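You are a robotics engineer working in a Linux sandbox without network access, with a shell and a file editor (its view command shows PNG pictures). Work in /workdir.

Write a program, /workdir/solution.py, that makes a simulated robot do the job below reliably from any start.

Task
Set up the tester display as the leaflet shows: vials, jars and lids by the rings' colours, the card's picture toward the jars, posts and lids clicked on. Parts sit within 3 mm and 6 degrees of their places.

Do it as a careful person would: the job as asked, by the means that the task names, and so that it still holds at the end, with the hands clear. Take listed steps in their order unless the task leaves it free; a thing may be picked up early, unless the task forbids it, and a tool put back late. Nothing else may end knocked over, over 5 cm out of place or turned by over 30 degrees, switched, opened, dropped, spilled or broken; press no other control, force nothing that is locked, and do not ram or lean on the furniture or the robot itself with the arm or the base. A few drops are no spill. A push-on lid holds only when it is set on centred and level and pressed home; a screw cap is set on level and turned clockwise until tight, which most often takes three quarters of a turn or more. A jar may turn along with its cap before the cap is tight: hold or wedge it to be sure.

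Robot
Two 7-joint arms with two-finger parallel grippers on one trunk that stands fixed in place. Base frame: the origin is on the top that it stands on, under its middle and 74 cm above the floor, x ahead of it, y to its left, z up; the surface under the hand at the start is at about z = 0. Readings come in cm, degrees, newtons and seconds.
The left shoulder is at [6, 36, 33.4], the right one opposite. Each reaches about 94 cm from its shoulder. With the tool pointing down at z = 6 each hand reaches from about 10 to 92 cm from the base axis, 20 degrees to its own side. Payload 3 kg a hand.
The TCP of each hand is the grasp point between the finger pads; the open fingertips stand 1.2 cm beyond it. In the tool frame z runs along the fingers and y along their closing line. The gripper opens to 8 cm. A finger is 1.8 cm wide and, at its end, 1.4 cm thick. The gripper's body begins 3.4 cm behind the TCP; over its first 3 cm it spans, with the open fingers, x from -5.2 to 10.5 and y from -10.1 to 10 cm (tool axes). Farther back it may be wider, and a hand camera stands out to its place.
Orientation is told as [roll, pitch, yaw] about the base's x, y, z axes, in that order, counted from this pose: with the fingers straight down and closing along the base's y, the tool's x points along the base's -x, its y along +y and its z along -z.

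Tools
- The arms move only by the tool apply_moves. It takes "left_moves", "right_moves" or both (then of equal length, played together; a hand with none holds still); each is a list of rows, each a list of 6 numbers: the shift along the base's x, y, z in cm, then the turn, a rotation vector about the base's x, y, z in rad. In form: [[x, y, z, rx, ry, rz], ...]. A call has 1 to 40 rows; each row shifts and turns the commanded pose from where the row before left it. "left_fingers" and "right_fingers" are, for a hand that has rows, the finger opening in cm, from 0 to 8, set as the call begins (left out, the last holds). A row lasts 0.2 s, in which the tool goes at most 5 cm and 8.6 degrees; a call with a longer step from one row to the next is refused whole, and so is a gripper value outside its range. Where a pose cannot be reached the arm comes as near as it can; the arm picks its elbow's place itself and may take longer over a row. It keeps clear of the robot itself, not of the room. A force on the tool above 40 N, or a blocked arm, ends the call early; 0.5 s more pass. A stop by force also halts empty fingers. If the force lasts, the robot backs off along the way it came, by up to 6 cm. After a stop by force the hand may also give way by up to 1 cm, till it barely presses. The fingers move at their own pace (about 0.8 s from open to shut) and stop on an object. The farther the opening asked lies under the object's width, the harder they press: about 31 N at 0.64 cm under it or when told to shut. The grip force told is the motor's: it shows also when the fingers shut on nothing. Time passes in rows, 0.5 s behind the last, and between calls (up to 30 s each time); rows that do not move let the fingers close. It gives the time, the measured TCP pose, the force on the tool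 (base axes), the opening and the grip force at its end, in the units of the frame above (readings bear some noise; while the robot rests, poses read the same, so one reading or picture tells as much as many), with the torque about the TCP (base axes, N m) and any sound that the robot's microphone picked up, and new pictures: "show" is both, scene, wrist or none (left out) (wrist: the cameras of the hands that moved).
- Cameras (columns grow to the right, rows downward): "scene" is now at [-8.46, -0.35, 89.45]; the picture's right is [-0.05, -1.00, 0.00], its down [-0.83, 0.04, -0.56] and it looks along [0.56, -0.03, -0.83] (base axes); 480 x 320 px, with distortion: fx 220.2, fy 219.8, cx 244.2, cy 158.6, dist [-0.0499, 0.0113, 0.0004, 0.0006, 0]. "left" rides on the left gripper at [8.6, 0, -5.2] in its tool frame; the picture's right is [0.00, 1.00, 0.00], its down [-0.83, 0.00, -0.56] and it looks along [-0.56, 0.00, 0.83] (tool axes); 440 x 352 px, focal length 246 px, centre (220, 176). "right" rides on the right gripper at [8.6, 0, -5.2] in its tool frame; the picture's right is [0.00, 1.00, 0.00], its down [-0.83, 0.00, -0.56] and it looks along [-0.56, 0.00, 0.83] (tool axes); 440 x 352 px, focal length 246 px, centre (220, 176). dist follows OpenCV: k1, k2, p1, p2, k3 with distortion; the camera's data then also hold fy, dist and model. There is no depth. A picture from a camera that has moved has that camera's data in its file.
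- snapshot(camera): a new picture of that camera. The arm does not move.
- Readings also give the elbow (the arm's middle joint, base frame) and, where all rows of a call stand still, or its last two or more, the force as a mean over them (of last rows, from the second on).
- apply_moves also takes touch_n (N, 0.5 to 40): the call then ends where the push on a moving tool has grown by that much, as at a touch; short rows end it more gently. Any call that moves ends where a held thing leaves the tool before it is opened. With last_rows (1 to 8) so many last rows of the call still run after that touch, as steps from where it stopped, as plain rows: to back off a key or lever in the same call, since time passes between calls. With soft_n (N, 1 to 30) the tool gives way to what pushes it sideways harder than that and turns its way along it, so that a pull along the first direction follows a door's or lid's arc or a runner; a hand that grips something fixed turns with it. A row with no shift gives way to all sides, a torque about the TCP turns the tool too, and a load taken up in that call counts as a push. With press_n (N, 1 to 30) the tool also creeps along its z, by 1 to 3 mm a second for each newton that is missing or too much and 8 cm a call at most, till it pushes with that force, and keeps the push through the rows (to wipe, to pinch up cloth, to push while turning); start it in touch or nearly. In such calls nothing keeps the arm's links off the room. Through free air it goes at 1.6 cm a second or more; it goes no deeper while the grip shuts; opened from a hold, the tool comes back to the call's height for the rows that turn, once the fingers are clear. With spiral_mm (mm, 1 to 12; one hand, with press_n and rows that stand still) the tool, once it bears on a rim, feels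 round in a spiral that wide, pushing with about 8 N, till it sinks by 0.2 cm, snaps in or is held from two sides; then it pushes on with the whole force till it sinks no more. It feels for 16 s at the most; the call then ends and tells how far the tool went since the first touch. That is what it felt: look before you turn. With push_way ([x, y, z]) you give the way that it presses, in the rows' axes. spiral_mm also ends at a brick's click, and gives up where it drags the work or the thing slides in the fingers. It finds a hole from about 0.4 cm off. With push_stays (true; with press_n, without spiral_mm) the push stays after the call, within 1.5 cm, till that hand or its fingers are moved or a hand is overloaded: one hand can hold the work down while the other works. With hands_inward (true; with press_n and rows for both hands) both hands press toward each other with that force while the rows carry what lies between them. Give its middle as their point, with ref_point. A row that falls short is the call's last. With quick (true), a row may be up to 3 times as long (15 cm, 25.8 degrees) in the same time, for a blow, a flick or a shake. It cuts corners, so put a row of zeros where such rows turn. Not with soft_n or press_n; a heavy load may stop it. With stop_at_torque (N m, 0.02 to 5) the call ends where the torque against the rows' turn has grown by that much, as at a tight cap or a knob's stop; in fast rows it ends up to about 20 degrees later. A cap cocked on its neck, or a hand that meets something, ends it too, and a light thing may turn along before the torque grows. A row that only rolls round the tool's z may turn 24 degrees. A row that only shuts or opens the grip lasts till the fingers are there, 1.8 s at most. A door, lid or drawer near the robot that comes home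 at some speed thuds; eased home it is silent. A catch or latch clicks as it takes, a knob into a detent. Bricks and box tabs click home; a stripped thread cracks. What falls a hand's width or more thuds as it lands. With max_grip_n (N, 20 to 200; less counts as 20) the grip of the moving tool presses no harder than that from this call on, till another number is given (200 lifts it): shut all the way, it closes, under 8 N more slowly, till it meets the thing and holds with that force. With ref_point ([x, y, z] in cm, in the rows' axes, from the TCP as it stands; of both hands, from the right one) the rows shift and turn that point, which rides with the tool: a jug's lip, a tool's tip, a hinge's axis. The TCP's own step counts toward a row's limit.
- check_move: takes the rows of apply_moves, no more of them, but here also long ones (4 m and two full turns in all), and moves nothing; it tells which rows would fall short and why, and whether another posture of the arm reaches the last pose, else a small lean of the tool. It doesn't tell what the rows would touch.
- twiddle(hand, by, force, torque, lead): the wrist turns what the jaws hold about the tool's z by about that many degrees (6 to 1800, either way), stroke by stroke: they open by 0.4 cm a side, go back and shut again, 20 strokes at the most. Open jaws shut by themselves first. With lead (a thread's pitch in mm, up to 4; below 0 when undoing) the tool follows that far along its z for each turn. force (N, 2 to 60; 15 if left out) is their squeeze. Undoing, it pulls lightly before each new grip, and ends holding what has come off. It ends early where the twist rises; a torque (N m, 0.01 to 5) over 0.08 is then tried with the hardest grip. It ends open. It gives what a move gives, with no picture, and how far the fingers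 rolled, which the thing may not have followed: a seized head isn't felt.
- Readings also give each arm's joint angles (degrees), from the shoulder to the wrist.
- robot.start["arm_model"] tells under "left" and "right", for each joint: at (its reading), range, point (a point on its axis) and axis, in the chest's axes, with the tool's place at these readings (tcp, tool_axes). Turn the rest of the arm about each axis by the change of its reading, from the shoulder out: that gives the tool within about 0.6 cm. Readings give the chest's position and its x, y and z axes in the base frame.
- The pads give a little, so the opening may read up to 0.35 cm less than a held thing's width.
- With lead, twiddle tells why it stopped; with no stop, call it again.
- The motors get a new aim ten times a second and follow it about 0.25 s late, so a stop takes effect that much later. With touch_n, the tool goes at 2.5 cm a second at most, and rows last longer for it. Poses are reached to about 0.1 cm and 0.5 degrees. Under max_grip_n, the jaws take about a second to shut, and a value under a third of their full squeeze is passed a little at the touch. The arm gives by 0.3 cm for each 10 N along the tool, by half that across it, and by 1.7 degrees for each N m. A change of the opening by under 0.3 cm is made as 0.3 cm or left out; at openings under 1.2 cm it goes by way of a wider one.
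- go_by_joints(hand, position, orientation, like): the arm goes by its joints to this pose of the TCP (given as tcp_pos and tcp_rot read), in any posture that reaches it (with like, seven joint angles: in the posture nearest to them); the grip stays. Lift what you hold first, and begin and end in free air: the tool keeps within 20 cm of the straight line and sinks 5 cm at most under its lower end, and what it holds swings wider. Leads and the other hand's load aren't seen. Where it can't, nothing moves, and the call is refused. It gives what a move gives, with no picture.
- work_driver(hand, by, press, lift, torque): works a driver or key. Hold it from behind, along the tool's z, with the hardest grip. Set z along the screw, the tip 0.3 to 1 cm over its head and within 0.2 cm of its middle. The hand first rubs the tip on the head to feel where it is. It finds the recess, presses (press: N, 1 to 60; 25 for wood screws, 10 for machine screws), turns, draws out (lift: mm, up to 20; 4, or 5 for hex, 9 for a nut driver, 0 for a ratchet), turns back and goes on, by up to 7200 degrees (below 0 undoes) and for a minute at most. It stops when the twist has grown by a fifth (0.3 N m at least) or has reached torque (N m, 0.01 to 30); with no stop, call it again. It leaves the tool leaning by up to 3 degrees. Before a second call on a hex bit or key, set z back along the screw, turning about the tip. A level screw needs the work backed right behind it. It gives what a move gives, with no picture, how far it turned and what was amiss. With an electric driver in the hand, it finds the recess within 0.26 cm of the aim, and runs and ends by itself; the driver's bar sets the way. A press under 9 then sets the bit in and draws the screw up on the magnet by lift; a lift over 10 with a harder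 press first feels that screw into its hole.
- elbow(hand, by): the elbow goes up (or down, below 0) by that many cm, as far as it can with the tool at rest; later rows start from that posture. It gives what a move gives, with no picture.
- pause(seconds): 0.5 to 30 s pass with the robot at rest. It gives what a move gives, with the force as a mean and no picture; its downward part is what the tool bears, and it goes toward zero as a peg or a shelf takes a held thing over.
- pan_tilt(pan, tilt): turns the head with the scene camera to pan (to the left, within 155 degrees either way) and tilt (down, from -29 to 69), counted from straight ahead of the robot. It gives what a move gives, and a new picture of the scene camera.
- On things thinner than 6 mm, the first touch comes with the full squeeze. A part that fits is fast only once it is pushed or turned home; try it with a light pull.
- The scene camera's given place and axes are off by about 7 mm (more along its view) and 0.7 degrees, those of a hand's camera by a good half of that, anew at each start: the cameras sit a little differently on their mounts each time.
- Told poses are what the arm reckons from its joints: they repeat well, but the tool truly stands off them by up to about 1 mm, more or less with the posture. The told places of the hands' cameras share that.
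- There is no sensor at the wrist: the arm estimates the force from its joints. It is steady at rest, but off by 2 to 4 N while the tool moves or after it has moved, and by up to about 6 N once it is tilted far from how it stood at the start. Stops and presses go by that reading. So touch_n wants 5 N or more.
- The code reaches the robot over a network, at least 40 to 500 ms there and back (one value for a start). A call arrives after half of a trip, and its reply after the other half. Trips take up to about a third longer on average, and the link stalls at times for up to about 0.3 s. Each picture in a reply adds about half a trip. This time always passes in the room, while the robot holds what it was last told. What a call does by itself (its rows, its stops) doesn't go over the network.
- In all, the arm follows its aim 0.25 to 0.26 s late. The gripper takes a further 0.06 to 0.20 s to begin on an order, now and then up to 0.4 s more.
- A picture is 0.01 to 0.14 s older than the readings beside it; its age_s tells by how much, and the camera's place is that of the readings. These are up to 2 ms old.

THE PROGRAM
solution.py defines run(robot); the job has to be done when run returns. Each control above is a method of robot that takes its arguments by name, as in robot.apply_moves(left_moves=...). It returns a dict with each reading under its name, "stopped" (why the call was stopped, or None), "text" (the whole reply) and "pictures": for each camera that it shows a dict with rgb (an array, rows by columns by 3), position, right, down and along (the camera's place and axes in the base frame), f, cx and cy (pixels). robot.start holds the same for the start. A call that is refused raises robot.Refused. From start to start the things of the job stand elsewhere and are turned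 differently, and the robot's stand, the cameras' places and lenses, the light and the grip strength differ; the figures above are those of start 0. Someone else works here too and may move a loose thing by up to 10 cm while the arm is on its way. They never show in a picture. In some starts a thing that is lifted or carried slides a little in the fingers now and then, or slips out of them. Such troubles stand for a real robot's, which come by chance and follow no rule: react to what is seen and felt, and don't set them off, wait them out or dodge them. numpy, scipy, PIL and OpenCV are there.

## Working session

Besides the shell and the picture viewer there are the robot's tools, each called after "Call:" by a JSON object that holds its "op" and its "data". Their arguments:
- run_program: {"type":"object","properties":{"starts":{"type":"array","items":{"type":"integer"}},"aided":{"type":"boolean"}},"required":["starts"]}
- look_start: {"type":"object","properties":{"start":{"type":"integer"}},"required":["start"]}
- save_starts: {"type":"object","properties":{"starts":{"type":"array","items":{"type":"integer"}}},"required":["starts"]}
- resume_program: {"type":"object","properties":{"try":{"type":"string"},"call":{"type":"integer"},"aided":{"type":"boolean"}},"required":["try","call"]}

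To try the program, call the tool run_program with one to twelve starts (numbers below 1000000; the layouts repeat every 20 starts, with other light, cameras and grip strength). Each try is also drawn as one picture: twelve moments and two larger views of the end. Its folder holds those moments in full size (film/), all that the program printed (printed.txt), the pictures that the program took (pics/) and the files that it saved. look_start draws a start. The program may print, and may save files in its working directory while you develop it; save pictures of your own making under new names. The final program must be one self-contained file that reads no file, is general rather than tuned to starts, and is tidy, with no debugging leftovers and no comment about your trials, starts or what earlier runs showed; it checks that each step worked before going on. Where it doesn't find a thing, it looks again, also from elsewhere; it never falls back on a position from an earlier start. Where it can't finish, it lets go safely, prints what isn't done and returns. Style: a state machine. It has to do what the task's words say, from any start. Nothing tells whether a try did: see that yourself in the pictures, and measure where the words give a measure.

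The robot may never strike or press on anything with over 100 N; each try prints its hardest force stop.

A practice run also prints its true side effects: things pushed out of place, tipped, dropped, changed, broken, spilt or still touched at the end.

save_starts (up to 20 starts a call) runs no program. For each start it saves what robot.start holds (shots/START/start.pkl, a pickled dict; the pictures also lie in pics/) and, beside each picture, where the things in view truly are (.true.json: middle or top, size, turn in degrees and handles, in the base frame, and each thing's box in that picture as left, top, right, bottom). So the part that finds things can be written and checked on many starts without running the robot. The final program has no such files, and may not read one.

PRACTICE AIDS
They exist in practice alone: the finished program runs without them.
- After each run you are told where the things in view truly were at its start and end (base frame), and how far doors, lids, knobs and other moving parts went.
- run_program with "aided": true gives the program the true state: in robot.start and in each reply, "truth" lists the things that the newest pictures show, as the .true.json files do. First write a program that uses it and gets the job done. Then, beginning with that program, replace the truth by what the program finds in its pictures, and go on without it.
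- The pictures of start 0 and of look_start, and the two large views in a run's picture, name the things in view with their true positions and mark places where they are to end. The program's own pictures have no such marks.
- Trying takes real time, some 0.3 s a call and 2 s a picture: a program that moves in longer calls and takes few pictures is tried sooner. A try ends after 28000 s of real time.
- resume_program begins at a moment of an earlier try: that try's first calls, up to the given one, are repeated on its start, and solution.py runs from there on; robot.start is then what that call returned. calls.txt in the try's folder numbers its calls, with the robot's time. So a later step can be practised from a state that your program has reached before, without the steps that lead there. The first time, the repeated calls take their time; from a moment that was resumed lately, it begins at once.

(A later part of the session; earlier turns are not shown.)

```bash
cd /workdir; cat dev/p6_plan.py
```

```text
# --------------------------------------------------------------------------------- planning


@dataclass(frozen=True)
class Grip:
    """Where the TCP is in the part's frame, how the hand is turned there, and the width it spans."""
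    z: float
    width: float
    x: float = 0.0
    heading: float = 0.0
    lean: float = 0.0
    aside: float = 0.0      # how far the TCP is off the part's axis, toward the side that the hand leans to
    cost: float = 0.0
    roll: float = 0.0       # about the fingers: at 90 they take a lying part by its two ends

    @property
    def pose(self):
        leaning = pose_of((-np.sign(self.lean) * self.aside, 0, 0), tool_axes(0, self.lean) @ turn("z", self.roll))
        return upright(self.x, 0, self.z, self.heading) @ leaning


def lying_grips(heights, width, aside, heading=0, leans=(48, -70, 43, -76, 55, 90, -90)):
    """Grips for a part that lies: from the side of its top, or else from straight above."""
    return [Grip(z, width, 0, heading, lean, aside, 1.0 + 0.1 * rank + 0.2 * place)
            for place, z in enumerate(heights) for rank, lean in enumerate(leans)]


GRIPS = {
    "post": [Grip(6.0, 1.8), Grip(6.0, 2.6, heading=90, cost=0.4), Grip(6.4, 1.8, lean=15, cost=0.6),
             *(Grip(6.2, 1.8, lean=lean, cost=0.8) for lean in both_ways(30)),
             *lying_grips([6.0], 1.8, 0.35), *lying_grips([6.0], 2.6, 0.72, heading=90)],
    "riser": [Grip(2.8, 4.4), *(Grip(4.3, 2.94, x, heading=90, cost=1.5) for x in both_ways(2.9)),
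              *(Grip(4.45, 2.94, x, heading=90, lean=lean, cost=4.0) for x in both_ways(2.9) for lean in both_ways(20))],
    "card": [Grip(7.2, 0.4), Grip(7.2, 0.4, heading=180)],
    "vial": [Grip(3.6, 2.2, lean=10), Grip(5.6, 1.44, lean=10, cost=0.6), Grip(3.9, 2.2, lean=-38, cost=0.9),
             *lying_grips([3.3, 4.0], 2.2, 0.55)],
    "jar": [Grip(2.35, 3.74, lean=8), Grip(2.45, 3.74, lean=16, cost=0.4), Grip(2.35, 3.74, cost=0.4),
            Grip(0.4, 3.74, lean=188), Grip(0.3, 3.74, lean=196, cost=0.4), Grip(0.4, 3.74, lean=180, cost=0.4),
            *lying_grips([2.6], 3.74, 0.6, leans=(-60, 33)), *lying_grips([1.4], 3.74, 0.6, leans=(90, -90, 120, -120))],
    "lid": [Grip(1.5, 3.76, lean=8), Grip(1.6, 3.76, lean=16, cost=0.4), Grip(1.45, 3.76, cost=0.4),
            Grip(-0.2, 3.76, lean=188), Grip(-0.3, 3.76, lean=196, cost=0.4), Grip(-0.15, 3.76, lean=180, cost=0.4),
            *(Grip(0.1, 3.76, lean=lean, aside=0.5, cost=1.0) for lean in (-150, 150, -135, 135)),
            *lying_grips([1.7], 3.76, 0.3, leans=(33, -55)), *lying_grips([0.9], 3.76, 0.6, leans=(90, -90))]}
TIGHT_GRIPS = {     # these serve only to get a part out of a tight corner
    "post": [Grip(z, width, 0, heading, lean, aside, 2.5) for width, heading, aside in ((1.8, 0, 0.35), (2.6, 90, 0.72))
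             for z, lean in ((4.0, 90), (4.0, -90), (2.0, 90), (2.0, -90), (1.5, 70), (1.5, -110))],
    "vial": [*(Grip(1.2, 2.2, lean=lean, aside=0.55, cost=2.5) for lean in (90, -90, 70, -110)),
             *(Grip(3.14, 6.28, lean=90, aside=0.55, cost=2.5, roll=roll) for roll in both_ways(90))],
    "jar": [Grip(2.45, 3.74, lean=27, cost=2.5), Grip(0.3, 3.74, lean=207, cost=2.5),
            *(Grip(1.2, 3.74, lean=lean, aside=0.6, cost=2.5) for lean in (60, -70))],
    "lid": [Grip(1.65, 3.76, lean=22, cost=2.5), Grip(1.65, 3.76, lean=-45, cost=3.0), Grip(-0.35, 3.76, lean=202, cost=2.5)]}
SINKS = {"post": 0.93, "riser": 1.15, "card": 1.8, "vial": 1.2, "jar": 0.77, "lid": 0.7}    # how deep each goes in
CLICKS = ("post", "lid")
WIDE_PLAY, CLOSE_PLAY = 1.3, 0.6    # by how much the fingers open beyond a part's width
MOST_SLIDE = 3.5                    # how far a part can slide in the fingers and still be held
MEETING = (54.0, 0.0, 38.0)         # where an overturned part passes from hand to hand
TAKINGS = {"jar": Grip(2.35, 3.74), "lid": Grip(1.5, 3.76)}     # and how it is taken there


@dataclass
class Plan:
    arm: Arm
    grip: Grip
    opening: float
    pick: np.ndarray        # tool poses
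    place: np.ndarray
    cost: float


def clearance(shapes, tool, bodies, enough=2.0):
    """The least gap between shapes that ride on the tool and the bodies."""
    return min([enough] + [gap_between(shape, tool @ hold, *body, enough) for shape, hold in shapes for body in bodies])


def hand_shapes(opening):
    return [(HAND_BODY, np.eye(4)), (fingers_shape(opening), np.eye(4))]


def stance_cost(arm, tool, hand, bodies):
    """How awkward it is to have the hand at a pose: inf if it touches something or is out of reach."""
    lowest = [apply(tool, shape.skin)[:, 2].min() for shape, _ in hand]
    if lowest[0] < BOARD_TOP + 0.2 or lowest[1] < 0.05:
        return np.inf
    postures = [arm.solve(shifted(tool, lift * UP)) for lift in (0, 8)]
    if any(joints is None for joints in postures):
        return np.inf
    gap = clearance(hand, tool, bodies)
    elbow, wrist = arm.forward(postures[0])[2][[3, 5]]
    forearm = np.linspace(elbow, wrist, 6)
    gap = min([gap] + [shape.distance(apply(inverse(pose), forearm)) - 7.5 for shape, pose in bodies if shape.radius > 15])
    if gap < 0.15:
        return np.inf
    return 1.5 * max(0.0, 1.3 - gap) ** 2 + max(0.0, 1 - min(map(arm.leeway, postures)) / 25) ** 2


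def cheapest(options, cost_of, limit=np.inf):
    """Of (least cost, option) pairs, the one whose full cost is lowest and under the limit."""
    best = limit, None
    for least, option in sorted(options, key=lambda entry: entry[0]):
        if least >= best[0] - 0.02:
            break
        cost = least + cost_of(option)
        if cost < best[0]:
            best = cost, option
    return best


def shyness(thing, tool):
    """The cost of going about a step in the same way as when it went wrong."""
    return sum(1.5 * ramp(abs(wrap(heading_of(tool) - heading_of(old))), 60, 10)
               for old in thing.shunned if np.linalg.norm((tool - old)[:2, 3]) < 12)


def tools_for(thing, pose, hold):
    """The tool poses that put a thing at a pose, or at one that looks the same, with the hand above it."""
    tools = [pose @ upright(0, 0, 0, spin) @ inverse(hold) for spin in range(0, 360, thing.shape.symmetry or 15)]
    return [tool for tool in tools if abs(tool[2, 1]) < 0.45 and tool[2, 2] < -0.2]


def needs_hand_over(thing, end, hold):
    """Whether a thing that is to stand upright is held by its underside."""
    return thing.kind in TAKINGS and min(hold[2, 2], end[2, 2]) > 0.6


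def plan_hand_over(giver, hold, taking):
    """The cost, and the tool poses at which one hand holds out a part and the other takes it by its top."""
    part, hand = pose_of(MEETING, turn("x", 90 * np.sign(giver.shoulder[1]))), hand_shapes(taking.width + WIDE_PLAY)
    options = [(0, (part @ upright(0, 0, 0, spin) @ inverse(hold), part @ upright(0, 0, 0, spin + across) @ taking.pose))
               for spin in range(45, 360, 90) for across in (90, -90)]
    return cheapest(options, lambda tools: stance_cost(giver, tools[0], hand, [])
                    + stance_cost(giver.other, tools[1], hand, [(shape, tools[0]) for shape, _ in hand]))


def plan_place(world, arm, thing, end, hold, width):
    """The cost and the tool pose for setting a thing down at a pose; the camera best looks from the display's front."""
    if needs_hand_over(thing, end, hold):
        cost, tools = plan_hand_over(arm, hold, TAKINGS[thing.kind])
        return cost, tools and tools[0]
    front, hand, bodies = yaw_of(world.plinth.pose) + 90, hand_shapes(width + CLOSE_PLAY), world.bodies(thing)
    options = [(0.3 * abs(wrap(heading_of(tool) - front)) / 90 * (not thing.shape.symmetry)
                + 5 * abs(tool[2, 1]) + shyness(thing, tool), tool) for tool in tools_for(thing, end, hold)]
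    return cheapest(options, lambda tool: stance_cost(arm, tool, hand, bodies))


def pick_cost(arm, thing, grip, tool, play, bodies):
    """As `stance_cost`, for taking a thing: inf also if something hangs over it or over the fingers."""
    cost, lifted = stance_cost(arm, tool, hand_shapes(grip.width + play), bodies), shifted(tool, 9.0 * UP)
    shapes = [(fingers_shape(8), np.eye(4)), (thing.shape, inverse(grip.pose))]
    return cost if np.isfinite(cost) and clearance(shapes, lifted, bodies, 0.2) > 0.1 else np.inf


def plan_pick(world, arm, thing, start, grip, place, limit):
    """The cost, and the tool pose and opening, for taking a thing with little turning of the wrist till `place`."""
    wrist, sense, middle = arm.solve(place)[6], np.sign(arm.axes[6, 2]), arm.limits[6].mean()
    options, bodies = [], world.bodies(thing)
    for tool in tools_for(thing, start, inverse(grip.pose)):
        angle = wrist + sense * (arm.bearing_of(place) - heading_of(place) + heading_of(tool) - arm.bearing_of(tool))
        cost = 0.4 * abs(wrap(angle - middle) + middle - wrist) / 180 + 2 * abs(tool[2, 1]) + shyness(thing, tool)
        options += [(cost + 2.0 * (play == CLOSE_PLAY), (tool, play)) for play in (WIDE_PLAY, CLOSE_PLAY)]
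    return cheapest(options, lambda option: pick_cost(arm, thing, grip, *option, bodies), limit)


def plan_transfer(world, arms, thing, start, end, places=None, grips=None):
    """The best hand and grip for taking a thing from one pose to another, or None.

    `places` keeps the ways of setting it down for further calls with the same end.
    """
    best, places = None, {} if places is None else places
    for grip in grips or GRIPS[thing.kind]:
        for arm in sorted(arms, key=lambda arm: np.linalg.norm(arm.shoulder - start[:3, 3])):
            least, limit = grip.cost + np.linalg.norm(arm.shoulder - start[:3, 3]) / 100, best.cost if best else np.inf
            if least >= limit or not tools_for(thing, start, inverse(grip.pose)):
                continue
            if (arm, grip) not in places:
                places[arm, grip] = plan_place(world, arm, thing, end, inverse(grip.pose), grip.width)
            place_cost, place = places[arm, grip]
            if place is not None:
                cost, pick = plan_pick(world, arm, thing, start, grip, place, limit - least - place_cost)
                if pick is not None:
                    best = Plan(arm, grip, grip.width + pick[1], pick[0], place, least + place_cost + cost)
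    return best


def all_grips(thing):
    return GRIPS[thing.kind] + TIGHT_GRIPS.get(thing.kind, [])


def free_grips(world, arms, thing, pose, grips):
    """Those of the grips by which some hand can take a thing at a pose."""
    bodies = world.bodies(thing)
    return [grip for grip in grips if any(np.isfinite(pick_cost(arm, thing, grip, tool, CLOSE_PLAY, bodies))
                                          for tool in tools_for(thing, pose, inverse(grip.pose)) for arm in arms)]


def plan_detour(world, arms, thing, spots):
    """A pose at one of the spots from which a thing can go on to its seat, else one that frees more grips; or None."""
    rest, bodies, places = thing.resting_pose(), world.bodies(thing), {}
    grips, usual, lies = free_grips(world, arms, thing, rest, all_grips(thing)), GRIPS[thing.kind], tilt_of(rest) > 45
    if not grips:
        return None
    settling = np.radians(wrap(tilt_of(rest), 90)) * unit(np.cross(rest[:3, 2], UP))
    settled = pose_of(axes=nudged(rest, [0, 0, 0, *settling])[:3, :3])
    settled = shifted(settled, -np.append(apply(settled, thing.shape.middle)[:2], apply(settled, thing.shape.skin)[:, 2].min()))

    def awkwardness(spot):
        room = min([9.0] + [shape.distance(apply(inverse(pose), spot[None])) for shape, pose in bodies])
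        return np.linalg.norm(spot - thing.middle) / 10 - room

    def first_leg(pose):
        plan = plan_transfer(world, arms, thing, rest, pose, grips=grips)
        return plan.cost / 4 if plan else np.inf

    def last_leg(pose):
        plan = plan_transfer(world, arms, thing, pose, thing.seat_pose(), places)
        return plan.cost if plan else np.inf

    def tightness(pose):
        gained = len(free_grips(world, arms, thing, pose, usual)) - sum(grip in usual for grip in grips)
        return 3 / gained if gained > 0 else np.inf

    def best_pose(stances, cost_of):
        tried, best = [], (np.inf, None)
        for spot in sorted(spots, key=awkwardness):
            if len(tried) < 12 and best[0] > 2.0 and all(np.linalg.norm(spot - other) > 5 for other in tried):
                tried.append(spot)
                poses = [upright(*spot, yaw) @ stance for stance in stances
                         for yaw in (range(0, 360, 30) if thing.shape.symmetry or tilt_of(stance) > 45 else [0])]
                poses = [pose for pose in poses if clearance([(thing.shape, np.eye(4))], pose, bodies) > 1.0]
                better = cheapest([(cost_of(pose), pose) for pose in poses], first_leg, best[0])
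                best = best if better[1] is None else better
        return best[1]

    pose = best_pose([np.eye(4), settled] if lies else [settled], last_leg)
    return best_pose([settled], tightness) if pose is None and lies else pose


def plan_look(world, arms, point, distance, lean, headings):
    """The hand and tool pose from which a camera sees a point, given (cost, heading) pairs."""
    options = []
    for cost, heading in headings:
        for more in (0, 15, 30):
            axes = tool_axes(heading, lean + more)
            tool = pose_of(point - axes @ apply(CAMERA_IN_TOOL, (0, -0.08 * distance, distance)), axes)
            options += [(cost + more / 10 + np.linalg.norm(arm.shoulder - point) / 50, (arm, tool)) for arm in arms]
    hand, bodies = hand_shapes(8), world.bodies()
    return cheapest(options, lambda option: 3 * stance_cost(*option, hand, bodies))[1]


def plan_peek(world, arm, view, tried):
    """A tool pose near the first one tried from which the camera should see the plinth past the held part; or None."""
    plinth, hand, bodies = world.plinth, hand_shapes(arm.gap), world.bodies(world.plinth, arm.held)

    def cost_of(tool):
        ahead = copy(view)
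        ahead.pose = tool @ inverse(arm.pose) @ view.pose
        in_hand = [(fingers_shape(arm.gap), tool), (arm.held.shape, tool @ arm.hold)]
        in_view = visible_outline(ahead, plinth.shape, plinth.pose, in_hand + bodies)[1]
        return stance_cost(arm, tool, hand, bodies) + 10 * max(0.0, 0.5 - in_view)

    heading = heading_of(tried[0])
    tools = [pose_of(tried[0][:3, 3] + turn("z", heading) @ step, axes)
             for step in product((0, -9, 9), (0, -9, 9), (0, 8)) for axes in (tried[0][:3, :3], tool_axes(heading))]
    return cheapest([(arm.miss(tool) / 20, tool) for tool in tools if all(apart(tool, old) > 4 for old in tried)], cost_of)[1]


def plan_opening(arm, width, bodies):
    """The widest opening for which the fingers have room where they are."""
    openings = width + CLOSE_PLAY + 0.5 * np.arange(5)
    room = np.minimum.accumulate([clearance(hand_shapes(opening)[1:], arm.pose, bodies, 0.55) for opening in openings])
    return openings[room > room[0] - 0.05][-1]


def plan_route(arm, goal, bodies):
    """The lowest height at which the hand and its load, even if that slides, can cross to above a goal."""
    load = [(arm.held.shape, shifted(arm.hold, (0, 0, slide))) for slide in (0, MOST_SLIDE) if arm.held]
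    shapes = hand_shapes(arm.gap) + load
    height, bodies = goal[2, 3], [body for body in bodies if body[0] not in (SHOULDER, NECK)]
    for tool in arm.line(arm.pose, goal, 2.0, 8.0):
        hangs = tool[2, 3] - min(apply(tool @ hold, shape.skin)[:, 2].min() for shape, hold in shapes)
        height = max(height, hangs + BOARD_TOP + 2.0)
        while height < FLYING_HEIGHT and clearance(shapes, raised(tool, height), bodies, 1.5) < 1.5:
            height += 1.0
    return height
```

```bash
cd /workdir; sed -n 1,300p dev/p7_job.py
```

```text
# -------------------------------------------------------------------------------------- job

MOST_TRIES = 10                     # troubles with one part before it is given up
HOVERS = (2.5, 0.9)                 # a held part is measured this far above its seat's rim


class Job:
    """The state machine: each state is a method that returns the next one."""

    def __init__(self, robot):
        self.robot = robot
        self.arms = [Arm(robot, name) for name in ("left", "right")]
        self.arms[1].other, self.arms[0].other = self.arms
        self.arm = self.world = self.part = self.plan = None
        self.goal = None            # the tool's pose with the part in its seat
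        self.stopover = None        # where the part is set down first, if it cannot go straight to its seat
        self.origin = None          # the poses of the tool and the part when that was taken
        self.setbacks = self.fumbles = 0        # troubles in all, and since the part was taken
        self.ready = self.inspected = False

    def run(self):
        state = self.survey_table
        while state:
            try:
                state = state()
            except (Trouble, self.robot.Refused) as trouble:
                print(f"{state.__name__} ({self.part or 'table'}): {trouble}")
                self.setbacks += 1
                state = self.recover if self.setbacks < 60 else self.finish if state != self.finish else None

    # Helpers

    def use(self, arm):
        for other in self.arms:
            if other is not arm:
                other.park()
        self.arm = arm

    def scene_view(self):
        self.use(None)
        picture = self.robot.snapshot(camera="scene")["pictures"]["scene"]
        rgb = np.asarray(picture["rgb"])
        return View(picture, white_balance(rgb[len(rgb) // 3:, rgb.shape[1] // 4:-rgb.shape[1] // 4]))

    def go_to_look(self, point, distance, lean, headings, arms=None):
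        """Brings a hand's camera to where it sees a point; tells whether any can get there."""
        choice = plan_look(self.world, arms or self.arms, point, distance, lean, headings)
        if choice:
            self.use(choice[0])
            self.arm.fly(choice[1])
            self.arm.glide(choice[1], fingers=8)
        return bool(choice)

    def go_to_look_down(self, point, wanted):
        """As `go_to_look`, from high up and with a heading near the wanted one."""
        return self.go_to_look(point, 38, -18, [(abs(wrap(heading - wanted)) / 180, heading) for heading in range(-180, 180, 30)])

    def holds_part(self):
        return self.arm.gap > 0.5 * self.plan.grip.width

    def take_hold(self, pose):
        """Notes that the fingers have shut on the part at a pose. They centre it and square it up between them."""
        arm, planned = self.arm, inverse(self.plan.grip.pose)
        off, swing = twist_between(planned, inverse(arm.pose) @ pose), 0.4 if tilt_of(pose) < 0.1 else 1.5
        arm.held, arm.hold = self.part, nudged(planned, off * [1, 0, 1, 0, 1, 0])
        self.part.believe(arm.pose @ arm.hold, covariance_of((0.1, 0.05, 0.15, 0.3, swing, 0.3), arm.pose[:3, :3]))

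    def check_hold(self):
        if not self.holds_part():
            raise Trouble("it has slipped out of the fingers")

    def end_of(self, part):
        return part.seat_pose() if self.stopover is None else self.stopover

    def plan_for(self, part, arms):
        grips = GRIPS[part.kind] if self.stopover is None else all_grips(part)
        return plan_transfer(self.world, arms, part, part.resting_pose(), self.end_of(part), grips=grips)

    def track_part(self, view):
        """Brings the part's pose up to date, and those of the loose parts around it."""
        part, world = self.part, self.world
        world.update(view, but=part)
        if not part.score or not world.follow(view, part, careful=True) or world.is_twin(part, part.pose):
            part.score = 0.0
            raise Trouble("it is not where it was")

    def locate_base(self, view, base):
        """Measures the plinth afresh in a view, then what stands between it and a seat; tells whether any shows."""
        world = self.world
        if base is world.plinth:
            match = world.match(view, base)
            if match.in_view > 0.15 and match.quality < LIKELY:
                match = world.find(view, base, base.middle, 12.0)
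            below = False
        else:
            below = self.locate_base(view, base.base)
            match = world.match(view, base, SEATED if below else STANDING)
        seen = match.in_view > 0.15 and match.quality > LIKELY and np.trace(match.covariance[:2, :2]) < 0.4 ** 2
        if seen:
            world.carry_along(base, match.pose)
        return seen or below

    def locate_held(self, view):
        """Measures how the part sits in the fingers, in which it may have slid or swung."""
        arm, part = self.arm, self.part
        if part.kind == "card":
            return
        shape, others = SHADED_POST if part.kind == "post" else part.shape, self.world.bodies(part)
        doubt = covariance_of((0.3, 0.1, 0.4, 0.6, 4, 0.6), arm.pose[:3, :3])
        match = fit(view, shape, part.pose, doubt, others)
        if match.quality < 0.75:
            starts = [shifted(arm.pose @ pose_of((x, 0, 0), turn("y", swing)) @ inverse(self.plan.grip.pose), -drop * UP)
                      for x in (0, -0.4, 0.4) for drop in (0, 0.4, 0.9, 1.5, 2.1, 2.7) for swing in (0, -10, 10)]
            matches = [fit(view, shape, pose, doubt, others, (8, 5, 3, 2, 1.5)) for pose in starts]
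            moved = max(matches, key=lambda match: match.score)
            match = moved if moved.quality > max(0.68, match.quality + 0.2) else match
        if match.quality > SURE:
            match.pose = shape.nearest_alike(match.pose, part.pose)
            part.observe(match)
            arm.hold = inverse(arm.pose) @ part.pose

    def has_gone_in(self):
        sink = SINKS[self.part.kind]
        return self.part.pose[2, 3] - self.part.seat_pose()[2, 3] < max(0.6 * sink, sink - 0.45)

    def cross_over(self, goal):
        """Takes the hand and its load up and over to above a pose."""
        arm = self.arm
        height = plan_route(arm, goal, self.world.bodies(arm.held))
        for pose in (raised(arm.aim, max(height, arm.aim[2, 3])), raised(goal, height)):
            if arm.miss(pose) > 0.3:
                arm.glide(pose, step=3.0)
                self.check_hold()

    def let_go(self):
        """Opens the fingers and draws them off the part."""
        arm, part = self.arm, self.arm.held
        arm.open_to(plan_opening(arm, self.plan.grip.width, self.world.bodies(part)))
        arm.held = None
        arm.rise(apply(part.pose, part.shape.skin)[:, 2].max() + 7.0, step=2.0)

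    def set_down(self, tool, rest):
        """Sets the held part down on the table or a board, where it comes to the pose `rest`."""
        self.part.tries += 1
        above = shifted(tool, (MOST_SLIDE + 1) * UP)
        self.cross_over(above)
        self.arm.lower(above)
        if not self.arm.touch_down(shifted(tool, -1.0 * UP)):
            raise Trouble("there is nothing under it to stand on")
        self.let_go()
        self.part.believe(rest, LOOSE)
        return self.choose_part

    def look_at_seat(self, view, part):
        """Measures a part that should be in its seat; None if the view does not show it there."""
        match = self.world.match(view, part, covariance_of((0.3, 0.3, 0.2, 2, 2, 3)))
        if part.kind == "card" and shows_picture(view, match.pose) is False:
            match = fit(view, part.shape, match.pose @ upright(0, 0, 0, 180), SEATED, self.world.bodies(part))
        return match if match.quality > LIKELY and match.in_view > 0.35 else None

    # Getting ready

    def survey_table(self):
        """Finds the plinth and what is in the way, with the head's camera."""
        plinth, leaflet = plinth_shape(COLOURS).core, leaflet_shape()
        for pan, tilt in ((None, None), (0, 56), (20, 52), (-20, 52), (0, 66)):
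            if pan is not None:
                self.robot.pan_tilt(pan=pan, tilt=tilt)
            scene = self.scene_view()
            found, stand = best_match(scene, plinth, (45, 0), 45), best_match(scene, leaflet, (25, 0), 45)
            if min(found.score, stand.score) > 0.72:
                break
        if found.score < SURE:
            raise Trouble("the plinth is not in sight")
        fixtures = [(SHOULDER, upright(*arm.shoulder[:2], 0)) for arm in self.arms] + [(NECK, np.eye(4))]
        fixtures += clutter_in(scene, found.pose[:2, 3])
        if stand.score > SURE:
            fixtures.append((leaflet, stand.pose))
        self.world = World(fixtures)
        self.world.plinth.pose, self.world.plinth.score = found.pose, found.score
        return self.calibrate_cameras

    def calibrate_cameras(self):
        """Each hand looks at the plinth from several sides: that gives its camera's true place and the rings' colours."""
        world, plinth = self.world, self.world.plinth
        for arm in self.arms:
            pictures = []
            for heading, distance, lean in ((0, 34, -12), (110, 26, 0), (-125, 28, -25), (-40, 20, 8)):
                headings = [(abs(off) / 40, heading + off + 30 * self.setbacks) for off in range(-60, 61, 20)]
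                if self.go_to_look(plinth.middle, distance, lean, headings, [arm]):
                    pictures.append((arm.picture(), arm.pose))
            if len(pictures) < 3:
                continue
            arm.gains = white_balance(np.hstack([picture["rgb"] for picture, _ in pictures]))
            views = [arm.view(picture) for picture, _ in pictures]
            for view, (_, pose) in zip(views, pictures):
                view.blockers = [(fingers_shape(8), pose)]
            matches = [best_match(view, plinth.shape.core, plinth.middle, 12.0) for view in views]
            seen = [(view, plinth.shape.core.nearest_alike(match.pose, plinth.pose))
                    for view, match in zip(views, matches) if match.score > SURE]
            if len(seen) < 2:
                raise Trouble(f"the {arm.name} camera does not see the plinth")
            poses = [pose for _, pose in seen]
            if not world.parts:
                flip, colours = read_rings(seen)
                poses = [pose @ upright(0, 0, 0, flip) for pose in poses]
                plinth.shape = plinth_shape(colours)
                world.list_parts(colours)
            arm.mount, plinth.pose = calibrate(views, plinth.shape, poses)
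        if not world.parts:
            raise Trouble("no hand gets a look at the plinth")
        self.ready = True
        return self.find_parts

    def find_parts(self):
        """Looks for the missing parts: where they were last seen, then all over the work area."""
        world = self.world

        def spots():
            yield from [part.middle * [1, 1, 0] for part in world.parts if not part.score and part.pose is not None]
            yield from world.places_to_search(self.scene_view())

        for count, spot in enumerate(spots()):
            if self.go_to_look_down(spot, 50 * (count + self.setbacks)):
                view = self.arm.view()
                world.update(view)
                world.scan(view, spot, 27.0)
            if all(part.score > (CERTAIN if count < 4 and self.part in (None, part) else SURE)
                   for part in world.parts if not part.placed and part.tries < MOST_TRIES):
                break
        for part in world.parts:
            part.tries += 0 if part.score else MOST_TRIES // 2
        world.footing += [part.middle[:2] for part in world.parts if part.score > CERTAIN]
        return self.choose_part

    # One part

    def choose_part(self):
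        """The next part in the leaflet's order; of equals one that has fallen, else the easiest."""
        self.stopover, due = None, [part for part in self.world.parts if not part.placed]
        if not due:
            return self.inspect_display
        due = [part for part in due if part.kind == due[0].kind and part.tries < MOST_TRIES]
        if not due:
            return self.finish
        for part in due:
            self.part = part
            if not part.score:
                return self.find_parts
            if part.is_seated(part.pose) and (part.clicked or part.kind not in CLICKS):
                return self.verify
        plans = [(self.plan_for(part, self.arms), part) for part in due]
        costs = [plan.cost - 100 * (part.dropped or tilt_of(part.pose) > 45) if plan else 100 + part.tries
                 for plan, part in plans]
        self.part = due[int(np.argmin(costs))]
        fallen_post = self.part.kind == "post" and tilt_of(self.part.pose) > 45
        return self.size_up if self.part.kind in ("riser", "card") or fallen_post else self.approach

    def size_up(self):
        """Looks at a long part from its side, which shows both its ends, the card's picture and the post's slot."""
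        part, world = self.part, self.world
        length = part.pose[:3, 2 if tilt_of(part.pose) > 45 else 0]
        bearing = np.degrees(np.arctan2(length[1], length[0]))
        headings = [(abs(off) / 30 + 0.3 * (side == (90 if part.tries % 2 else -90)), bearing + side + off)
                    for side in (90, -90) for off in range(-45, 46, 15)]
        if not self.go_to_look(part.middle, 27, {"riser": -15, "card": 0, "post": 8}[part.kind], headings):
            part.score = 0.0
            raise Trouble("no hand gets a look at it")
        view = self.arm.view()
        world.update(view, but=part)
        if not world.discover(view, part, part.middle, 12.0):
            part.score = 0.0
            raise Trouble("it is not where it was")
        if part.kind == "card":
            facing = shows_picture(view, part.pose)
            if facing is None:
                raise Trouble("its faces are not in view")
            part.pose = part.pose @ upright(0, 0, 0, 0 if facing else 180)
        return self.approach

    def find_stopover(self):
        """Looks for a bare spot for a part that cannot go straight to its seat, or for a loose one in its way."""
        part, world = self.part, self.world
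        middle = (part.middle + 10 * unit(world.plinth.middle - part.middle)) * [1, 1, 0]
        if not self.go_to_look_down(middle, 70 * self.setbacks):
            raise Trouble("no hand gets a look at it")
        view = self.arm.view()
        self.track_part(view)
        if self.plan_for(part, self.arms):
            return self.approach
        beside = [other for other in world.parts if other.score and other.colour and not other.placed and other is not part
                  and np.linalg.norm(other.middle - part.middle) < part.shape.radius + 4.5]
        for thing in [part, *sorted(beside, key=lambda other: np.linalg.norm(other.middle - part.middle))]:
            spots = bare_spots(view, world.footing, middle, 24.0, np.hypot(*np.sort(thing.shape.half)[1:]))
            spots = [spot for spot in spots if thing is part or np.linalg.norm(spot - part.middle) > 12]
            self.stopover = plan_detour(world, self.arms, thing, spots)
            if self.stopover is not None:
                self.part = thing
```

```bash
cd /workdir; sed -n 300,580p dev/p7_job.py
```

```text
                self.part = thing
                return self.approach
        raise Trouble("no grip is free and in reach")

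    def approach(self):
        """Comes down over the part in two stages, looking at each, and follows it if it is being moved."""
        part, world = self.part, self.world
        for stage, above in enumerate((10.0, 2.2, 2.2, 2.2, 2.2)):
            plan = self.plan_for(part, [self.arm] if stage else self.arms)
            if plan is None:
                if self.stopover is None and part.kind != "card" and part.tries < MOST_TRIES:
                    part.tries += stage > 0
                    return self.find_stopover
                raise Trouble("no grip is free and in reach")
            self.use(plan.arm)
            self.plan, arm, expected = plan, plan.arm, part.pose
            pose = raised(plan.pick, apply(part.pose, part.shape.skin)[:, 2].max() + above)
            if not stage:
                backed = shifted(pose, -8 * pose[:3, 2] * [1, 1, 0])        # a camera that leans far looks over the part
                leans_far = (pose @ CAMERA_IN_TOOL)[2, 2] > -0.55
                if leans_far and np.isfinite(stance_cost(arm, backed, hand_shapes(8), world.bodies())):
                    pose = backed
                arm.fly(pose)
                arm.glide(pose, fingers=8)
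            else:
                level = raised(pose, arm.pose[2, 3])
                if arm.miss(level) > 2.0:
                    height = plan_route(arm, level, world.bodies())
                    arm.rise(height)
                    arm.glide(raised(pose, height))
                arm.glide(pose, step=1.5, fingers=plan.opening)
            self.track_part(arm.view())
            shift = part.shape.separation(expected, part.pose)
            if shift > 2.5 and part.kind in ("riser", "card"):
                raise Trouble("it has been moved")
            if stage and shift < 0.4:
                return self.grasp
        raise Trouble("it does not stay in place")

    def grasp(self):
        """Goes down round the part, shuts the fingers, lifts it a little and checks that it is held."""
        arm, part, grip = self.arm, self.part, self.plan.grip
        rest = part.shape.nearest_alike(part.resting_pose(), self.plan.pick @ inverse(grip.pose))
        pick = rest @ grip.pose
        if arm.miss(raised(pick, arm.pose[2, 3])) > 0.25:
            arm.glide(raised(pick, arm.aim[2, 3]))
        if arm.touch_down(pick, newtons=9, step=0.5) and arm.pose[2, 3] > pick[2, 3] + 0.6:
            raise Trouble("the fingers met something on the way down")
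        if not arm.shut_on(grip.width):
            raise Trouble(f"the fingers stand at {arm.gap:.2f} cm and have no hold on it")
        if part.kind == "card" and not part.dropped:
            self.world.fixtures.append((holder_shape(), rest))
        self.take_hold(rest)
        self.origin, self.fumbles, part.clicked = (arm.pose, part.pose), 0, False
        arm.glide(shifted(arm.aim, 3.0 * UP), step=1.0)
        self.check_hold()
        return self.carry

    def hand_over(self):
        """Holds out an overturned jar or lid, and has the other hand take it by its top."""
        giver, taker, part, taking = self.arm, self.arm.other, self.part, TAKINGS[self.part.kind]
        tools = plan_hand_over(giver, giver.hold, taking)[1]
        place = plan_place(self.world, taker, part, self.end_of(part), inverse(taking.pose), taking.width)[1]
        if tools is None or place is None:
            return self.put_back
        grip = inverse(tools[0] @ giver.hold) @ tools[1]
        giver.fly(tools[0])
        self.check_hold()
        self.locate_held(giver.view())
        taker.fly(backed_off(part.pose @ grip, 12))
        taker.glide(backed_off(part.pose @ grip, 4), fingers=taking.width + 2 * WIDE_PLAY)
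        taken = not taker.touch_down(part.pose @ grip, newtons=9, step=0.5) and taker.shut_on(taking.width)
        if taken:
            giver.held, self.arm, self.plan.grip = None, taker, taking
            self.take_hold(part.shape.nearest_alike(part.pose, taker.pose @ inverse(taking.pose)))
            self.origin = place, place @ taker.hold
        self.arm.other.open_to(8)
        self.arm.other.glide(backed_off(self.arm.other.pose, 12), step=2.0)
        self.arm.other.park()
        self.check_hold()
        if not taken:
            raise Trouble("the other hand does not get hold of it")
        taker.fly(place)
        self.check_hold()
        return self.carry

    def carry(self):
        """Takes the part to above its seat, or sets it down at its stopover."""
        arm, part, end = self.arm, self.part, self.end_of(self.part)
        if needs_hand_over(part, end, arm.hold):
            return self.hand_over
        place = plan_place(self.world, arm, part, end, arm.hold, self.plan.grip.width)[1]
        if place is None:
            return self.put_back
        if self.stopover is not None:
            return self.set_down(place, end)
        self.cross_over(shifted(place, (SINKS[part.kind] + HOVERS[0]) * UP))
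        return self.align

    def align(self):
        """Comes down over the seat in stages; at each, one picture measures both the held part and its seat."""
        arm, part, located, tried = self.arm, self.part, False, []
        for _ in range(7):
            view = arm.view()
            self.locate_held(view)
            located |= self.locate_base(view, part.base)
            if not located:
                tried.append(arm.pose)
                peek = plan_peek(self.world, arm, view, tried)
                if peek is None:
                    break
                self.cross_over(peek)
                arm.lower(peek)
                continue
            self.goal = part.seat_pose() @ inverse(arm.hold)
            high, low = (shifted(self.goal, (SINKS[part.kind] + above) * UP) for above in HOVERS)
            if arm.miss(low) < 0.5:
                return self.insert
            hover = high if arm.pose[2, 3] > high[2, 3] + 4.0 else low
            if arm.miss(raised(hover, arm.pose[2, 3])) > 1.0:
                if np.isinf(stance_cost(arm, self.goal, hand_shapes(arm.gap), self.world.bodies(part))):
                    return self.carry
                self.cross_over(hover)
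            arm.lower(hover)
            self.check_hold()
        raise Trouble("it cannot be brought over its seat" if located else "the display is not seen where it stood")

    def insert(self):
        """Lowers the part until it touches, feels for the seat if it is on the rim, and checks the depth."""
        arm, is_card = self.arm, self.part.kind == "card"
        arm.heard_click = False
        for aside in (0, 0.2, -0.2, 0.4, -0.4) if is_card else (0,):        # a spiral would wedge the card
            goal = shifted(self.goal, aside * self.goal[:3, 1])
            near = shifted(goal, (SINKS[self.part.kind] + 0.45) * UP)
            arm.glide(near)
            lag = 0.7 * (near - arm.pose)[:3, 3] * [1, 1, 0]        # the joints stop a little short of their aim
            arm.glide(shifted(near, lag - 0.15 * UP))
            arm.touch_down(shifted(goal, lag - 0.3 * UP))
            self.check_hold()
            if self.has_gone_in():
                break
        if not self.has_gone_in() and not is_card:
            arm.press(10, 0.2, spiral_mm=3)
            arm.press(2, 0.6)
            self.check_hold()
        if not self.has_gone_in():
            raise Trouble("it stands on the rim of its seat")
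        return self.press if self.part.kind in CLICKS else self.release

    def press(self):
        """Presses a post or lid home, harder each time, until it clicks."""
        arm = self.arm
        for newtons in (11, 17, 22, 27, 30):
            if not arm.heard_click:
                arm.press(newtons, 1.2)
        arm.press(2, 0.8)
        self.part.clicked = arm.heard_click
        if not self.part.clicked:
            raise Trouble("it does not click")
        return self.release

    def release(self):
        self.let_go()
        return self.verify

    def verify(self):
        """Checks in a picture that the part sits where it should, if need be from the display's front."""
        part, front = self.part, yaw_of(self.world.plinth.pose) + 90
        part.placed, part.pose, seen = True, part.seat_pose(), None
        at_hand = part.kind != "card" and self.arm and np.linalg.norm(self.arm.pose[:3, 3] - part.middle) < 15
        for side in (None, 0, 40, -40)[not at_hand:]:
            if side is not None:
                headings = [(abs(off) / 30, front + side + off) for off in range(-45, 46, 15)]
                if not self.go_to_look(part.middle, 25, -10, headings):
                    continue
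            view = self.arm.view()
            match = self.locate_base(view, part.base) and self.look_at_seat(view, part)
            along = match and part.off_centre(match.pose)
            if along and part.is_seated(match.pose @ upright(-along, 0, 0)):
                part.placed, part.pose = False, part.seat_pose() @ upright(along, 0, 0)
                return self.centre_card
            if match and part.is_seated(match.pose):
                part.pose, part.dropped = part.base.pose @ part.seat, False
                print(f"{part}: set")
                return self.choose_part
            seen = match or seen
        part.placed, part.dropped, part.score = False, True, 0.0
        if seen:
            part.observe(seen)
        raise Trouble("it does not sit in its place")

    def centre_card(self):
        """Nothing stops the card sideways: takes it by its top edge and slides it along the slots to the middle."""
        arm, part = self.arm, self.part
        plan = self.plan_for(part, [arm])
        if plan is None:
            raise Trouble("no grip is free and in reach")
        above = shifted(plan.pick, 4 * UP)
        arm.fly(above)
        arm.glide(above, fingers=plan.opening)
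        arm.lower(plan.pick)
        if not arm.shut_on(plan.grip.width):
            raise Trouble("the fingers have no hold on it")
        goal = (arm.pose + plan.place - plan.pick)[:3, 3]
        for _ in range(2):
            arm.glide(shifted(arm.aim, goal - arm.pose[:3, 3]))
        arm.open_to(plan.opening)
        arm.rise(above[2, 3], step=2.0)
        part.pose, part.tries = part.seat_pose(), part.tries + 1
        return self.choose_part

    # When something goes wrong, and the end

    def recover(self):
        """Clears the hand and begins the step anew, unless the part is still held."""
        if not self.ready:
            return self.survey_table if self.setbacks < 4 else self.finish
        arm, part = self.arm, self.part
        if part:
            part.tries += 1
            part.shunned += (arm.pose,) if arm else ()
        if arm and arm.held:
            arm.play(STILL)
            if self.holds_part():
                self.fumbles += 1
                return self.draw_back
            arm.held, part.dropped, part.score, part.shunned = None, True, 0.0, ()
        if arm and not arm.parked:
            arm.open_to(arm.gap + CLOSE_PLAY)
            arm.rise(FLYING_HEIGHT, step=2.0)
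        return self.choose_part

    def draw_back(self):
        """Lifts the held part clear and looks again; after a second trouble it is set down, to be taken anew."""
        arm = self.arm
        if self.fumbles > 5:
            arm.touch_down(raised(arm.pose, 0.0))
            self.let_go()
            return self.choose_part
        arm.rise(PARTS_HEIGHT, step=1.0)
        view = arm.view()
        self.locate_held(view)
        self.locate_base(view, self.part.base)
        return self.carry if self.fumbles < 2 and self.stopover is None else self.put_back

    def put_back(self):
        """Sets the held part down where it was taken from."""
        return self.set_down(*self.origin)

    def inspect_display(self):
        """Looks the display over from the front; a part on top that no view bears out is verified anew."""
        world, self.part = self.world, None
        if self.inspected:
            return self.finish
        self.inspected, bases = True, [part.base for part in world.parts if part.placed]
        doubtful = [part for part in world.parts if part.placed and part not in bases and part.kind != "post"]
        for side in (20, -20):
            headings = [(abs(off) / 30, yaw_of(world.plinth.pose) + 90 + side + off) for off in range(-45, 46, 15)]
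            if doubtful and self.go_to_look(apply(world.plinth.pose, (0, 0, 6)), 30, 0, headings):
                view = self.arm.view()
                if self.locate_base(view, world.plinth):
                    matches = [self.look_at_seat(view, part) for part in doubtful]
                    doubtful = [part for part, match in zip(doubtful, matches)
                                if not (match and part.is_seated(match.pose)) or part.off_centre(match.pose)]
        for part in doubtful:
            part.placed = False
        return self.choose_part

    def finish(self):
        if self.arm and self.arm.held:
            self.put_back()
        self.use(None)
        undone = [str(part) for part in self.world.parts if not part.placed] if self.ready else ["everything"]
        print(f"Not done: {', '.join(undone)}" if undone else "The display is set up.")


def run(robot):
    Job(robot).run()
```

Call:
{"op": "run_program", "data": {"starts": [137,139,142,144]}}

```text
start 137: the program ran to its end; ended at 678 s after 316 calls; force stops 0; side effects: none; picture: runs/061_start137/film.png
truly, at the start (base frame, cm): display plinth middle [55.1, 8.3, 1.3], turned -8.0 degrees; display riser middle [46.5, -17.8, 2.6], turned 124.0 degrees; header card middle [36.2, -27.5, 4.8], turned 90.0 degrees; pink serum vial middle [57.3, -25.5, 3.8], turned -42.0 degrees; pink cream jar middle [67.9, 23.7, 1.6], turned -110.0 degrees; teal serum vial middle [61.9, -43.3, 1.1], turned 3.0 degrees; teal cream jar middle [67.8, 31.1, 1.6], turned 21.0 degrees; orange serum vial middle [66.5, -19.4, 3.2], turned 60.0 degrees; orange cream jar middle [51.8, 25.8, 2.2], turned 91.0 degrees; purple serum vial middle [61.7, -29.2, 3.8], turned -72.0 degrees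; purple cream jar middle [51.7, 33.0, 2.2], turned 91.0 degrees; card post middle [40.6, 40.6, 4.6], turned 91.0 degrees; card post middle [51.6, 40.8, 4.6], turned 91.0 degrees; pink jar lid middle [37.7, 32.7, 1.3], turned 91.0 degrees; teal jar lid middle [37.0, 26.5, 1.3], turned 124.0 degrees; orange jar lid middle [44.5, 33.9, 1.3], turned -70.0 degrees
truly, at the end (base frame, cm): display plinth middle [55.0, 8.3, 1.3], turned -8.0 degrees; display riser middle [55.3, 9.6, 3.4], turned -8.0 degrees; header card middle [56.1, 15.3, 11.8], turned -8.0 degrees; pink serum vial middle [46.7, 10.8, 7.4], turned 3.0 degrees; pink cream jar middle [67.9, 23.7, 1.6], turned -110.0 degrees; teal serum vial middle [52.4, 10.0, 7.4], turned 107.0 degrees; teal cream jar middle [67.8, 31.1, 1.6], turned 21.0 degrees; orange serum vial middle [58.1, 9.2, 7.4], turned 89.0 degrees; orange cream jar middle [51.8, 25.8, 2.2], turned 91.0 degrees; purple serum vial middle [63.9, 8.3, 7.4], turned -72.0 degrees; purple cream jar middle [51.7, 33.0, 2.2], turned 91.0 degrees; card post middle [63.0, 14.3, 5.4], turned -8.0 degrees; card post middle [49.1, 16.3, 5.4], turned 172.0 degrees; pink jar lid middle [37.7, 32.7, 1.3], turned 91.0 degrees; teal jar lid middle [37.0, 26.5, 1.3], turned 124.0 degrees; orange jar lid middle [44.5, 33.9, 1.3], turned -70.0 degrees
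planted teal vial [35.8 13.4  1.1]
no plant for vial
no plant for vial
planted post [43.3 42.5  1.9]
no plant for post
post: set
post: set
riser: set
card: set
purple vial: set
pink vial: set
orange vial: set
teal vial: set
stopped early
calls 316 pics 68 sim 677s real 1301s

start 139: the program ran to its end; ended at 827 s after 269 calls; force stops 0; side effects: none; picture: runs/061_start139/film.png
truly, at the start (base frame, cm): display plinth middle [53.3, -7.2, 1.3], turned 154.0 degrees; display riser middle [47.1, -33.7, 2.6], turned 104.0 degrees; header card middle [36.2, -37.5, 4.8], turned 90.0 degrees; pink serum vial middle [61.1, -34.6, 3.8], turned -166.0 degrees; pink cream jar middle [68.8, 17.3, 1.6], turned 66.0 degrees; teal serum vial middle [66.8, -50.2, 1.1], turned -95.0 degrees; teal cream jar middle [61.1, 22.9, 2.2], turned -18.0 degrees; orange serum vial middle [62.4, -30.1, 3.8], turned -5.0 degrees; orange cream jar middle [52.0, 15.5, 2.2], turned 90.0 degrees; purple serum vial middle [60.1, -42.0, 3.8], turned 133.0 degrees; purple cream jar middle [52.0, 22.7, 2.2], turned 90.0 degrees; card post middle [41.0, 30.5, 4.6], turned 90.0 degrees; card post middle [52.0, 30.5, 4.6], turned 90.0 degrees; pink jar lid middle [38.0, 22.7, 1.3], turned 90.0 degrees; teal jar lid middle [38.0, 15.5, 1.3], turned 90.0 degrees; orange jar lid middle [45.0, 22.7, 1.3], turned 90.0 degrees
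truly, at the end (base frame, cm): display plinth middle [53.3, -7.2, 1.3], turned 154.0 degrees; display riser middle [47.1, -33.7, 2.6], turned 104.0 degrees; header card middle [36.2, -37.5, 4.8], turned 90.0 degrees; pink serum vial middle [61.1, -34.6, 3.8], turned -166.0 degrees; pink cream jar middle [68.8, 17.3, 1.6], turned 66.0 degrees; teal serum vial middle [44.0, -19.8, 1.1], turned -120.0 degrees; teal cream jar middle [61.1, 22.9, 2.2], turned -19.0 degrees; orange serum vial middle [62.4, -30.1, 3.8], turned -5.0 degrees; orange cream jar middle [52.0, 15.5, 2.2], turned 90.0 degrees; purple serum vial middle [60.1, -42.0, 3.8], turned 133.0 degrees; purple cream jar middle [52.0, 22.7, 2.2], turned 90.0 degrees; card post middle [67.3, 5.9, 1.3], turned -59.0 degrees; card post middle [56.5, -16.7, 5.4], turned -26.0 degrees; pink jar lid middle [38.0, 22.7, 1.3], turned 90.0 degrees; teal jar lid middle [38.0, 15.5, 1.3], turned 90.0 degrees; orange jar lid middle [45.0, 22.7, 1.3], turned 90.0 degrees
planted teal vial [ 44.2 -20.    1.1]
no plant for vial
no plant for vial
planted post [42.9 33.4  1.9]
carry (post): the left hand was stopped: stopped in row 31 (left hand): the held thing left the tool; the commanded pose is now the measured one
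planted post [69.  -4.4 15.2]
post: set
carry (post): the right hand does not reach its goal
find_stopover (post): no grip is free and in reach
carry (post): the right hand does not reach its goal
approach (post): it is not where it was
Not done: post, riser, card, pink vial, teal vial, orange vial, purple vial, pink jar, teal jar, orange jar, purple jar, pink lid, teal lid, orange lid, purple lid
calls 269 pics 53 sim 827s real 1419s

start 142: the program ran to its end; ended at 640 s after 280 calls; force stops 0; side effects: none; picture: runs/061_start142/film.png
truly, at the start (base frame, cm): display plinth middle [51.3, 3.3, 1.3], turned -107.0 degrees; display riser middle [46.5, -27.5, 2.6], turned 90.0 degrees; header card middle [36.2, -27.5, 4.8], turned 90.0 degrees; pink serum vial middle [59.1, -27.3, 3.8], turned 7.0 degrees; pink cream jar middle [67.6, 32.8, 1.6], turned 168.0 degrees; teal serum vial middle [66.7, -33.4, 1.1], turned -91.0 degrees; teal cream jar middle [59.0, 32.7, 2.2], turned 90.0 degrees; orange serum vial middle [67.6, -17.1, 3.2], turned 137.0 degrees; orange cream jar middle [52.0, 25.5, 2.2], turned 90.0 degrees; purple serum vial middle [65.4, -26.3, 3.2], turned 68.0 degrees; purple cream jar middle [52.0, 32.7, 2.2], turned 90.0 degrees; card post middle [41.0, 40.5, 4.6], turned 90.0 degrees; card post middle [52.0, 40.5, 4.6], turned 90.0 degrees; pink jar lid middle [38.0, 32.7, 1.3], turned 90.0 degrees; teal jar lid middle [38.0, 25.5, 1.3], turned 90.0 degrees; orange jar lid middle [45.0, 32.7, 1.3], turned 90.0 degrees
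truly, at the end (base frame, cm): display plinth middle [51.3, 3.2, 1.3], turned -107.0 degrees; display riser middle [52.7, 2.9, 3.4], turned 73.0 degrees; header card middle [58.0, 1.2, 11.8], turned -107.0 degrees; pink serum vial middle [59.1, -27.3, 3.8], turned 7.0 degrees; pink cream jar middle [67.6, 32.8, 1.6], turned 168.0 degrees; teal serum vial middle [53.6, 5.6, 7.4], turned -14.0 degrees; teal cream jar middle [59.0, 32.7, 2.2], turned 90.0 degrees; orange serum vial middle [67.6, -17.1, 3.2], turned 137.0 degrees; orange cream jar middle [52.0, 25.5, 2.2], turned 90.0 degrees; purple serum vial middle [65.4, -26.3, 3.2], turned 68.0 degrees; purple cream jar middle [52.0, 32.7, 2.2], turned 90.0 degrees; card post middle [60.1, 7.9, 5.4], turned 73.0 degrees; card post middle [56.0, -5.5, 5.4], turned 73.0 degrees; teal jar lid middle [38.0, 25.5, 1.3], turned 90.0 degrees; purple jar lid middle [45.0, 25.5, 1.3], turned 90.0 degrees; jar board middle [48.0, 33.5, 0.3], turned 90.0 degrees
planted teal vial [68.4 -1.2  1.1]
no plant for vial
no plant for vial
planted post [51.5 43.7  1.5]
planted post [ 42.  -10.    0.9]
post: set
post: set
riser: set
card: set
teal vial: set
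stopped early
calls 280 pics 59 sim 639s real 1206s

start 144: the program ran to its end; ended at 571 s after 231 calls; force stops 0; side effects: none; picture: runs/061_start144/film.png
truly, at the start (base frame, cm): display plinth middle [54.3, -6.2, 1.3], turned 170.0 degrees; display riser middle [48.9, -32.8, 2.6], turned -99.0 degrees; header card middle [35.8, -38.0, 4.8], turned 92.0 degrees; pink serum vial middle [67.3, -27.6, 3.2], turned 4.0 degrees; pink cream jar middle [67.6, 11.1, 1.6], turned -6.0 degrees; teal serum vial middle [54.3, -48.0, 3.8], turned 68.0 degrees; teal cream jar middle [64.5, 21.8, 1.9], turned -22.0 degrees; orange serum vial middle [58.3, -28.5, 3.8], turned -167.0 degrees; orange cream jar middle [52.0, 15.5, 2.2], turned 90.0 degrees; purple serum vial middle [66.6, -43.5, 1.1], turned -90.0 degrees; purple cream jar middle [52.0, 22.7, 2.2], turned 90.0 degrees; card post middle [41.0, 30.5, 4.6], turned 90.0 degrees; card post middle [52.0, 30.5, 4.6], turned 90.0 degrees; pink jar lid middle [38.0, 22.7, 1.3], turned 90.0 degrees; teal jar lid middle [38.8, 14.6, 1.3], turned 178.0 degrees; orange jar lid middle [45.0, 22.7, 1.3], turned 90.0 degrees
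truly, at the end (base frame, cm): display plinth middle [54.3, -6.2, 1.3], turned 170.0 degrees; display riser middle [49.2, -33.6, 2.6], turned -101.0 degrees; header card middle [35.9, -38.3, 4.8], turned 90.0 degrees; pink serum vial middle [67.3, -27.6, 3.2], turned 4.0 degrees; pink cream jar middle [67.6, 11.1, 1.6], turned -6.0 degrees; teal serum vial middle [54.1, -48.9, 3.8], turned 66.0 degrees; teal cream jar middle [64.5, 21.8, 1.9], turned -22.0 degrees; orange serum vial middle [58.7, -29.6, 3.8], turned -169.0 degrees; orange cream jar middle [52.0, 15.5, 2.2], turned 90.0 degrees; purple serum vial middle [53.3, -20.2, 1.1], turned -120.0 degrees; purple cream jar middle [52.0, 22.7, 2.2], turned 90.0 degrees; card post middle [60.8, -21.2, 1.3], turned -152.0 degrees; card post middle [60.0, -14.4, 5.4], turned 170.0 degrees; pink jar lid middle [38.0, 22.7, 1.3], turned 90.0 degrees; teal jar lid middle [38.8, 14.6, 1.3], turned 178.0 degrees; orange jar lid middle [45.0, 22.7, 1.3], turned 90.0 degrees
planted purple vial [ 53.3 -20.1   1.1]
no plant for vial
no plant for vial
planted post [40.1 29.9  1.9]
planted post [ 60.7 -21.1   1.3]
post: set
find_stopover (post): no grip is free and in reach
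find_stopover (post): no grip is free and in reach
find_stopover (post): no grip is free and in reach
find_stopover (post): no grip is free and in reach
find_stopover (post): no grip is free and in reach
find_stopover (post): no grip is free and in reach
find_stopover (post): no grip is free and in reach
find_stopover (post): no grip is free and in reach
find_stopover (post): no grip is free and in reach
Not done: post, riser, card, pink vial, teal vial, orange vial, purple vial, pink jar, teal jar, orange jar, purple jar, pink lid, teal lid, orange lid, purple lid
calls 231 pics 48 sim 571s real 1114s
```

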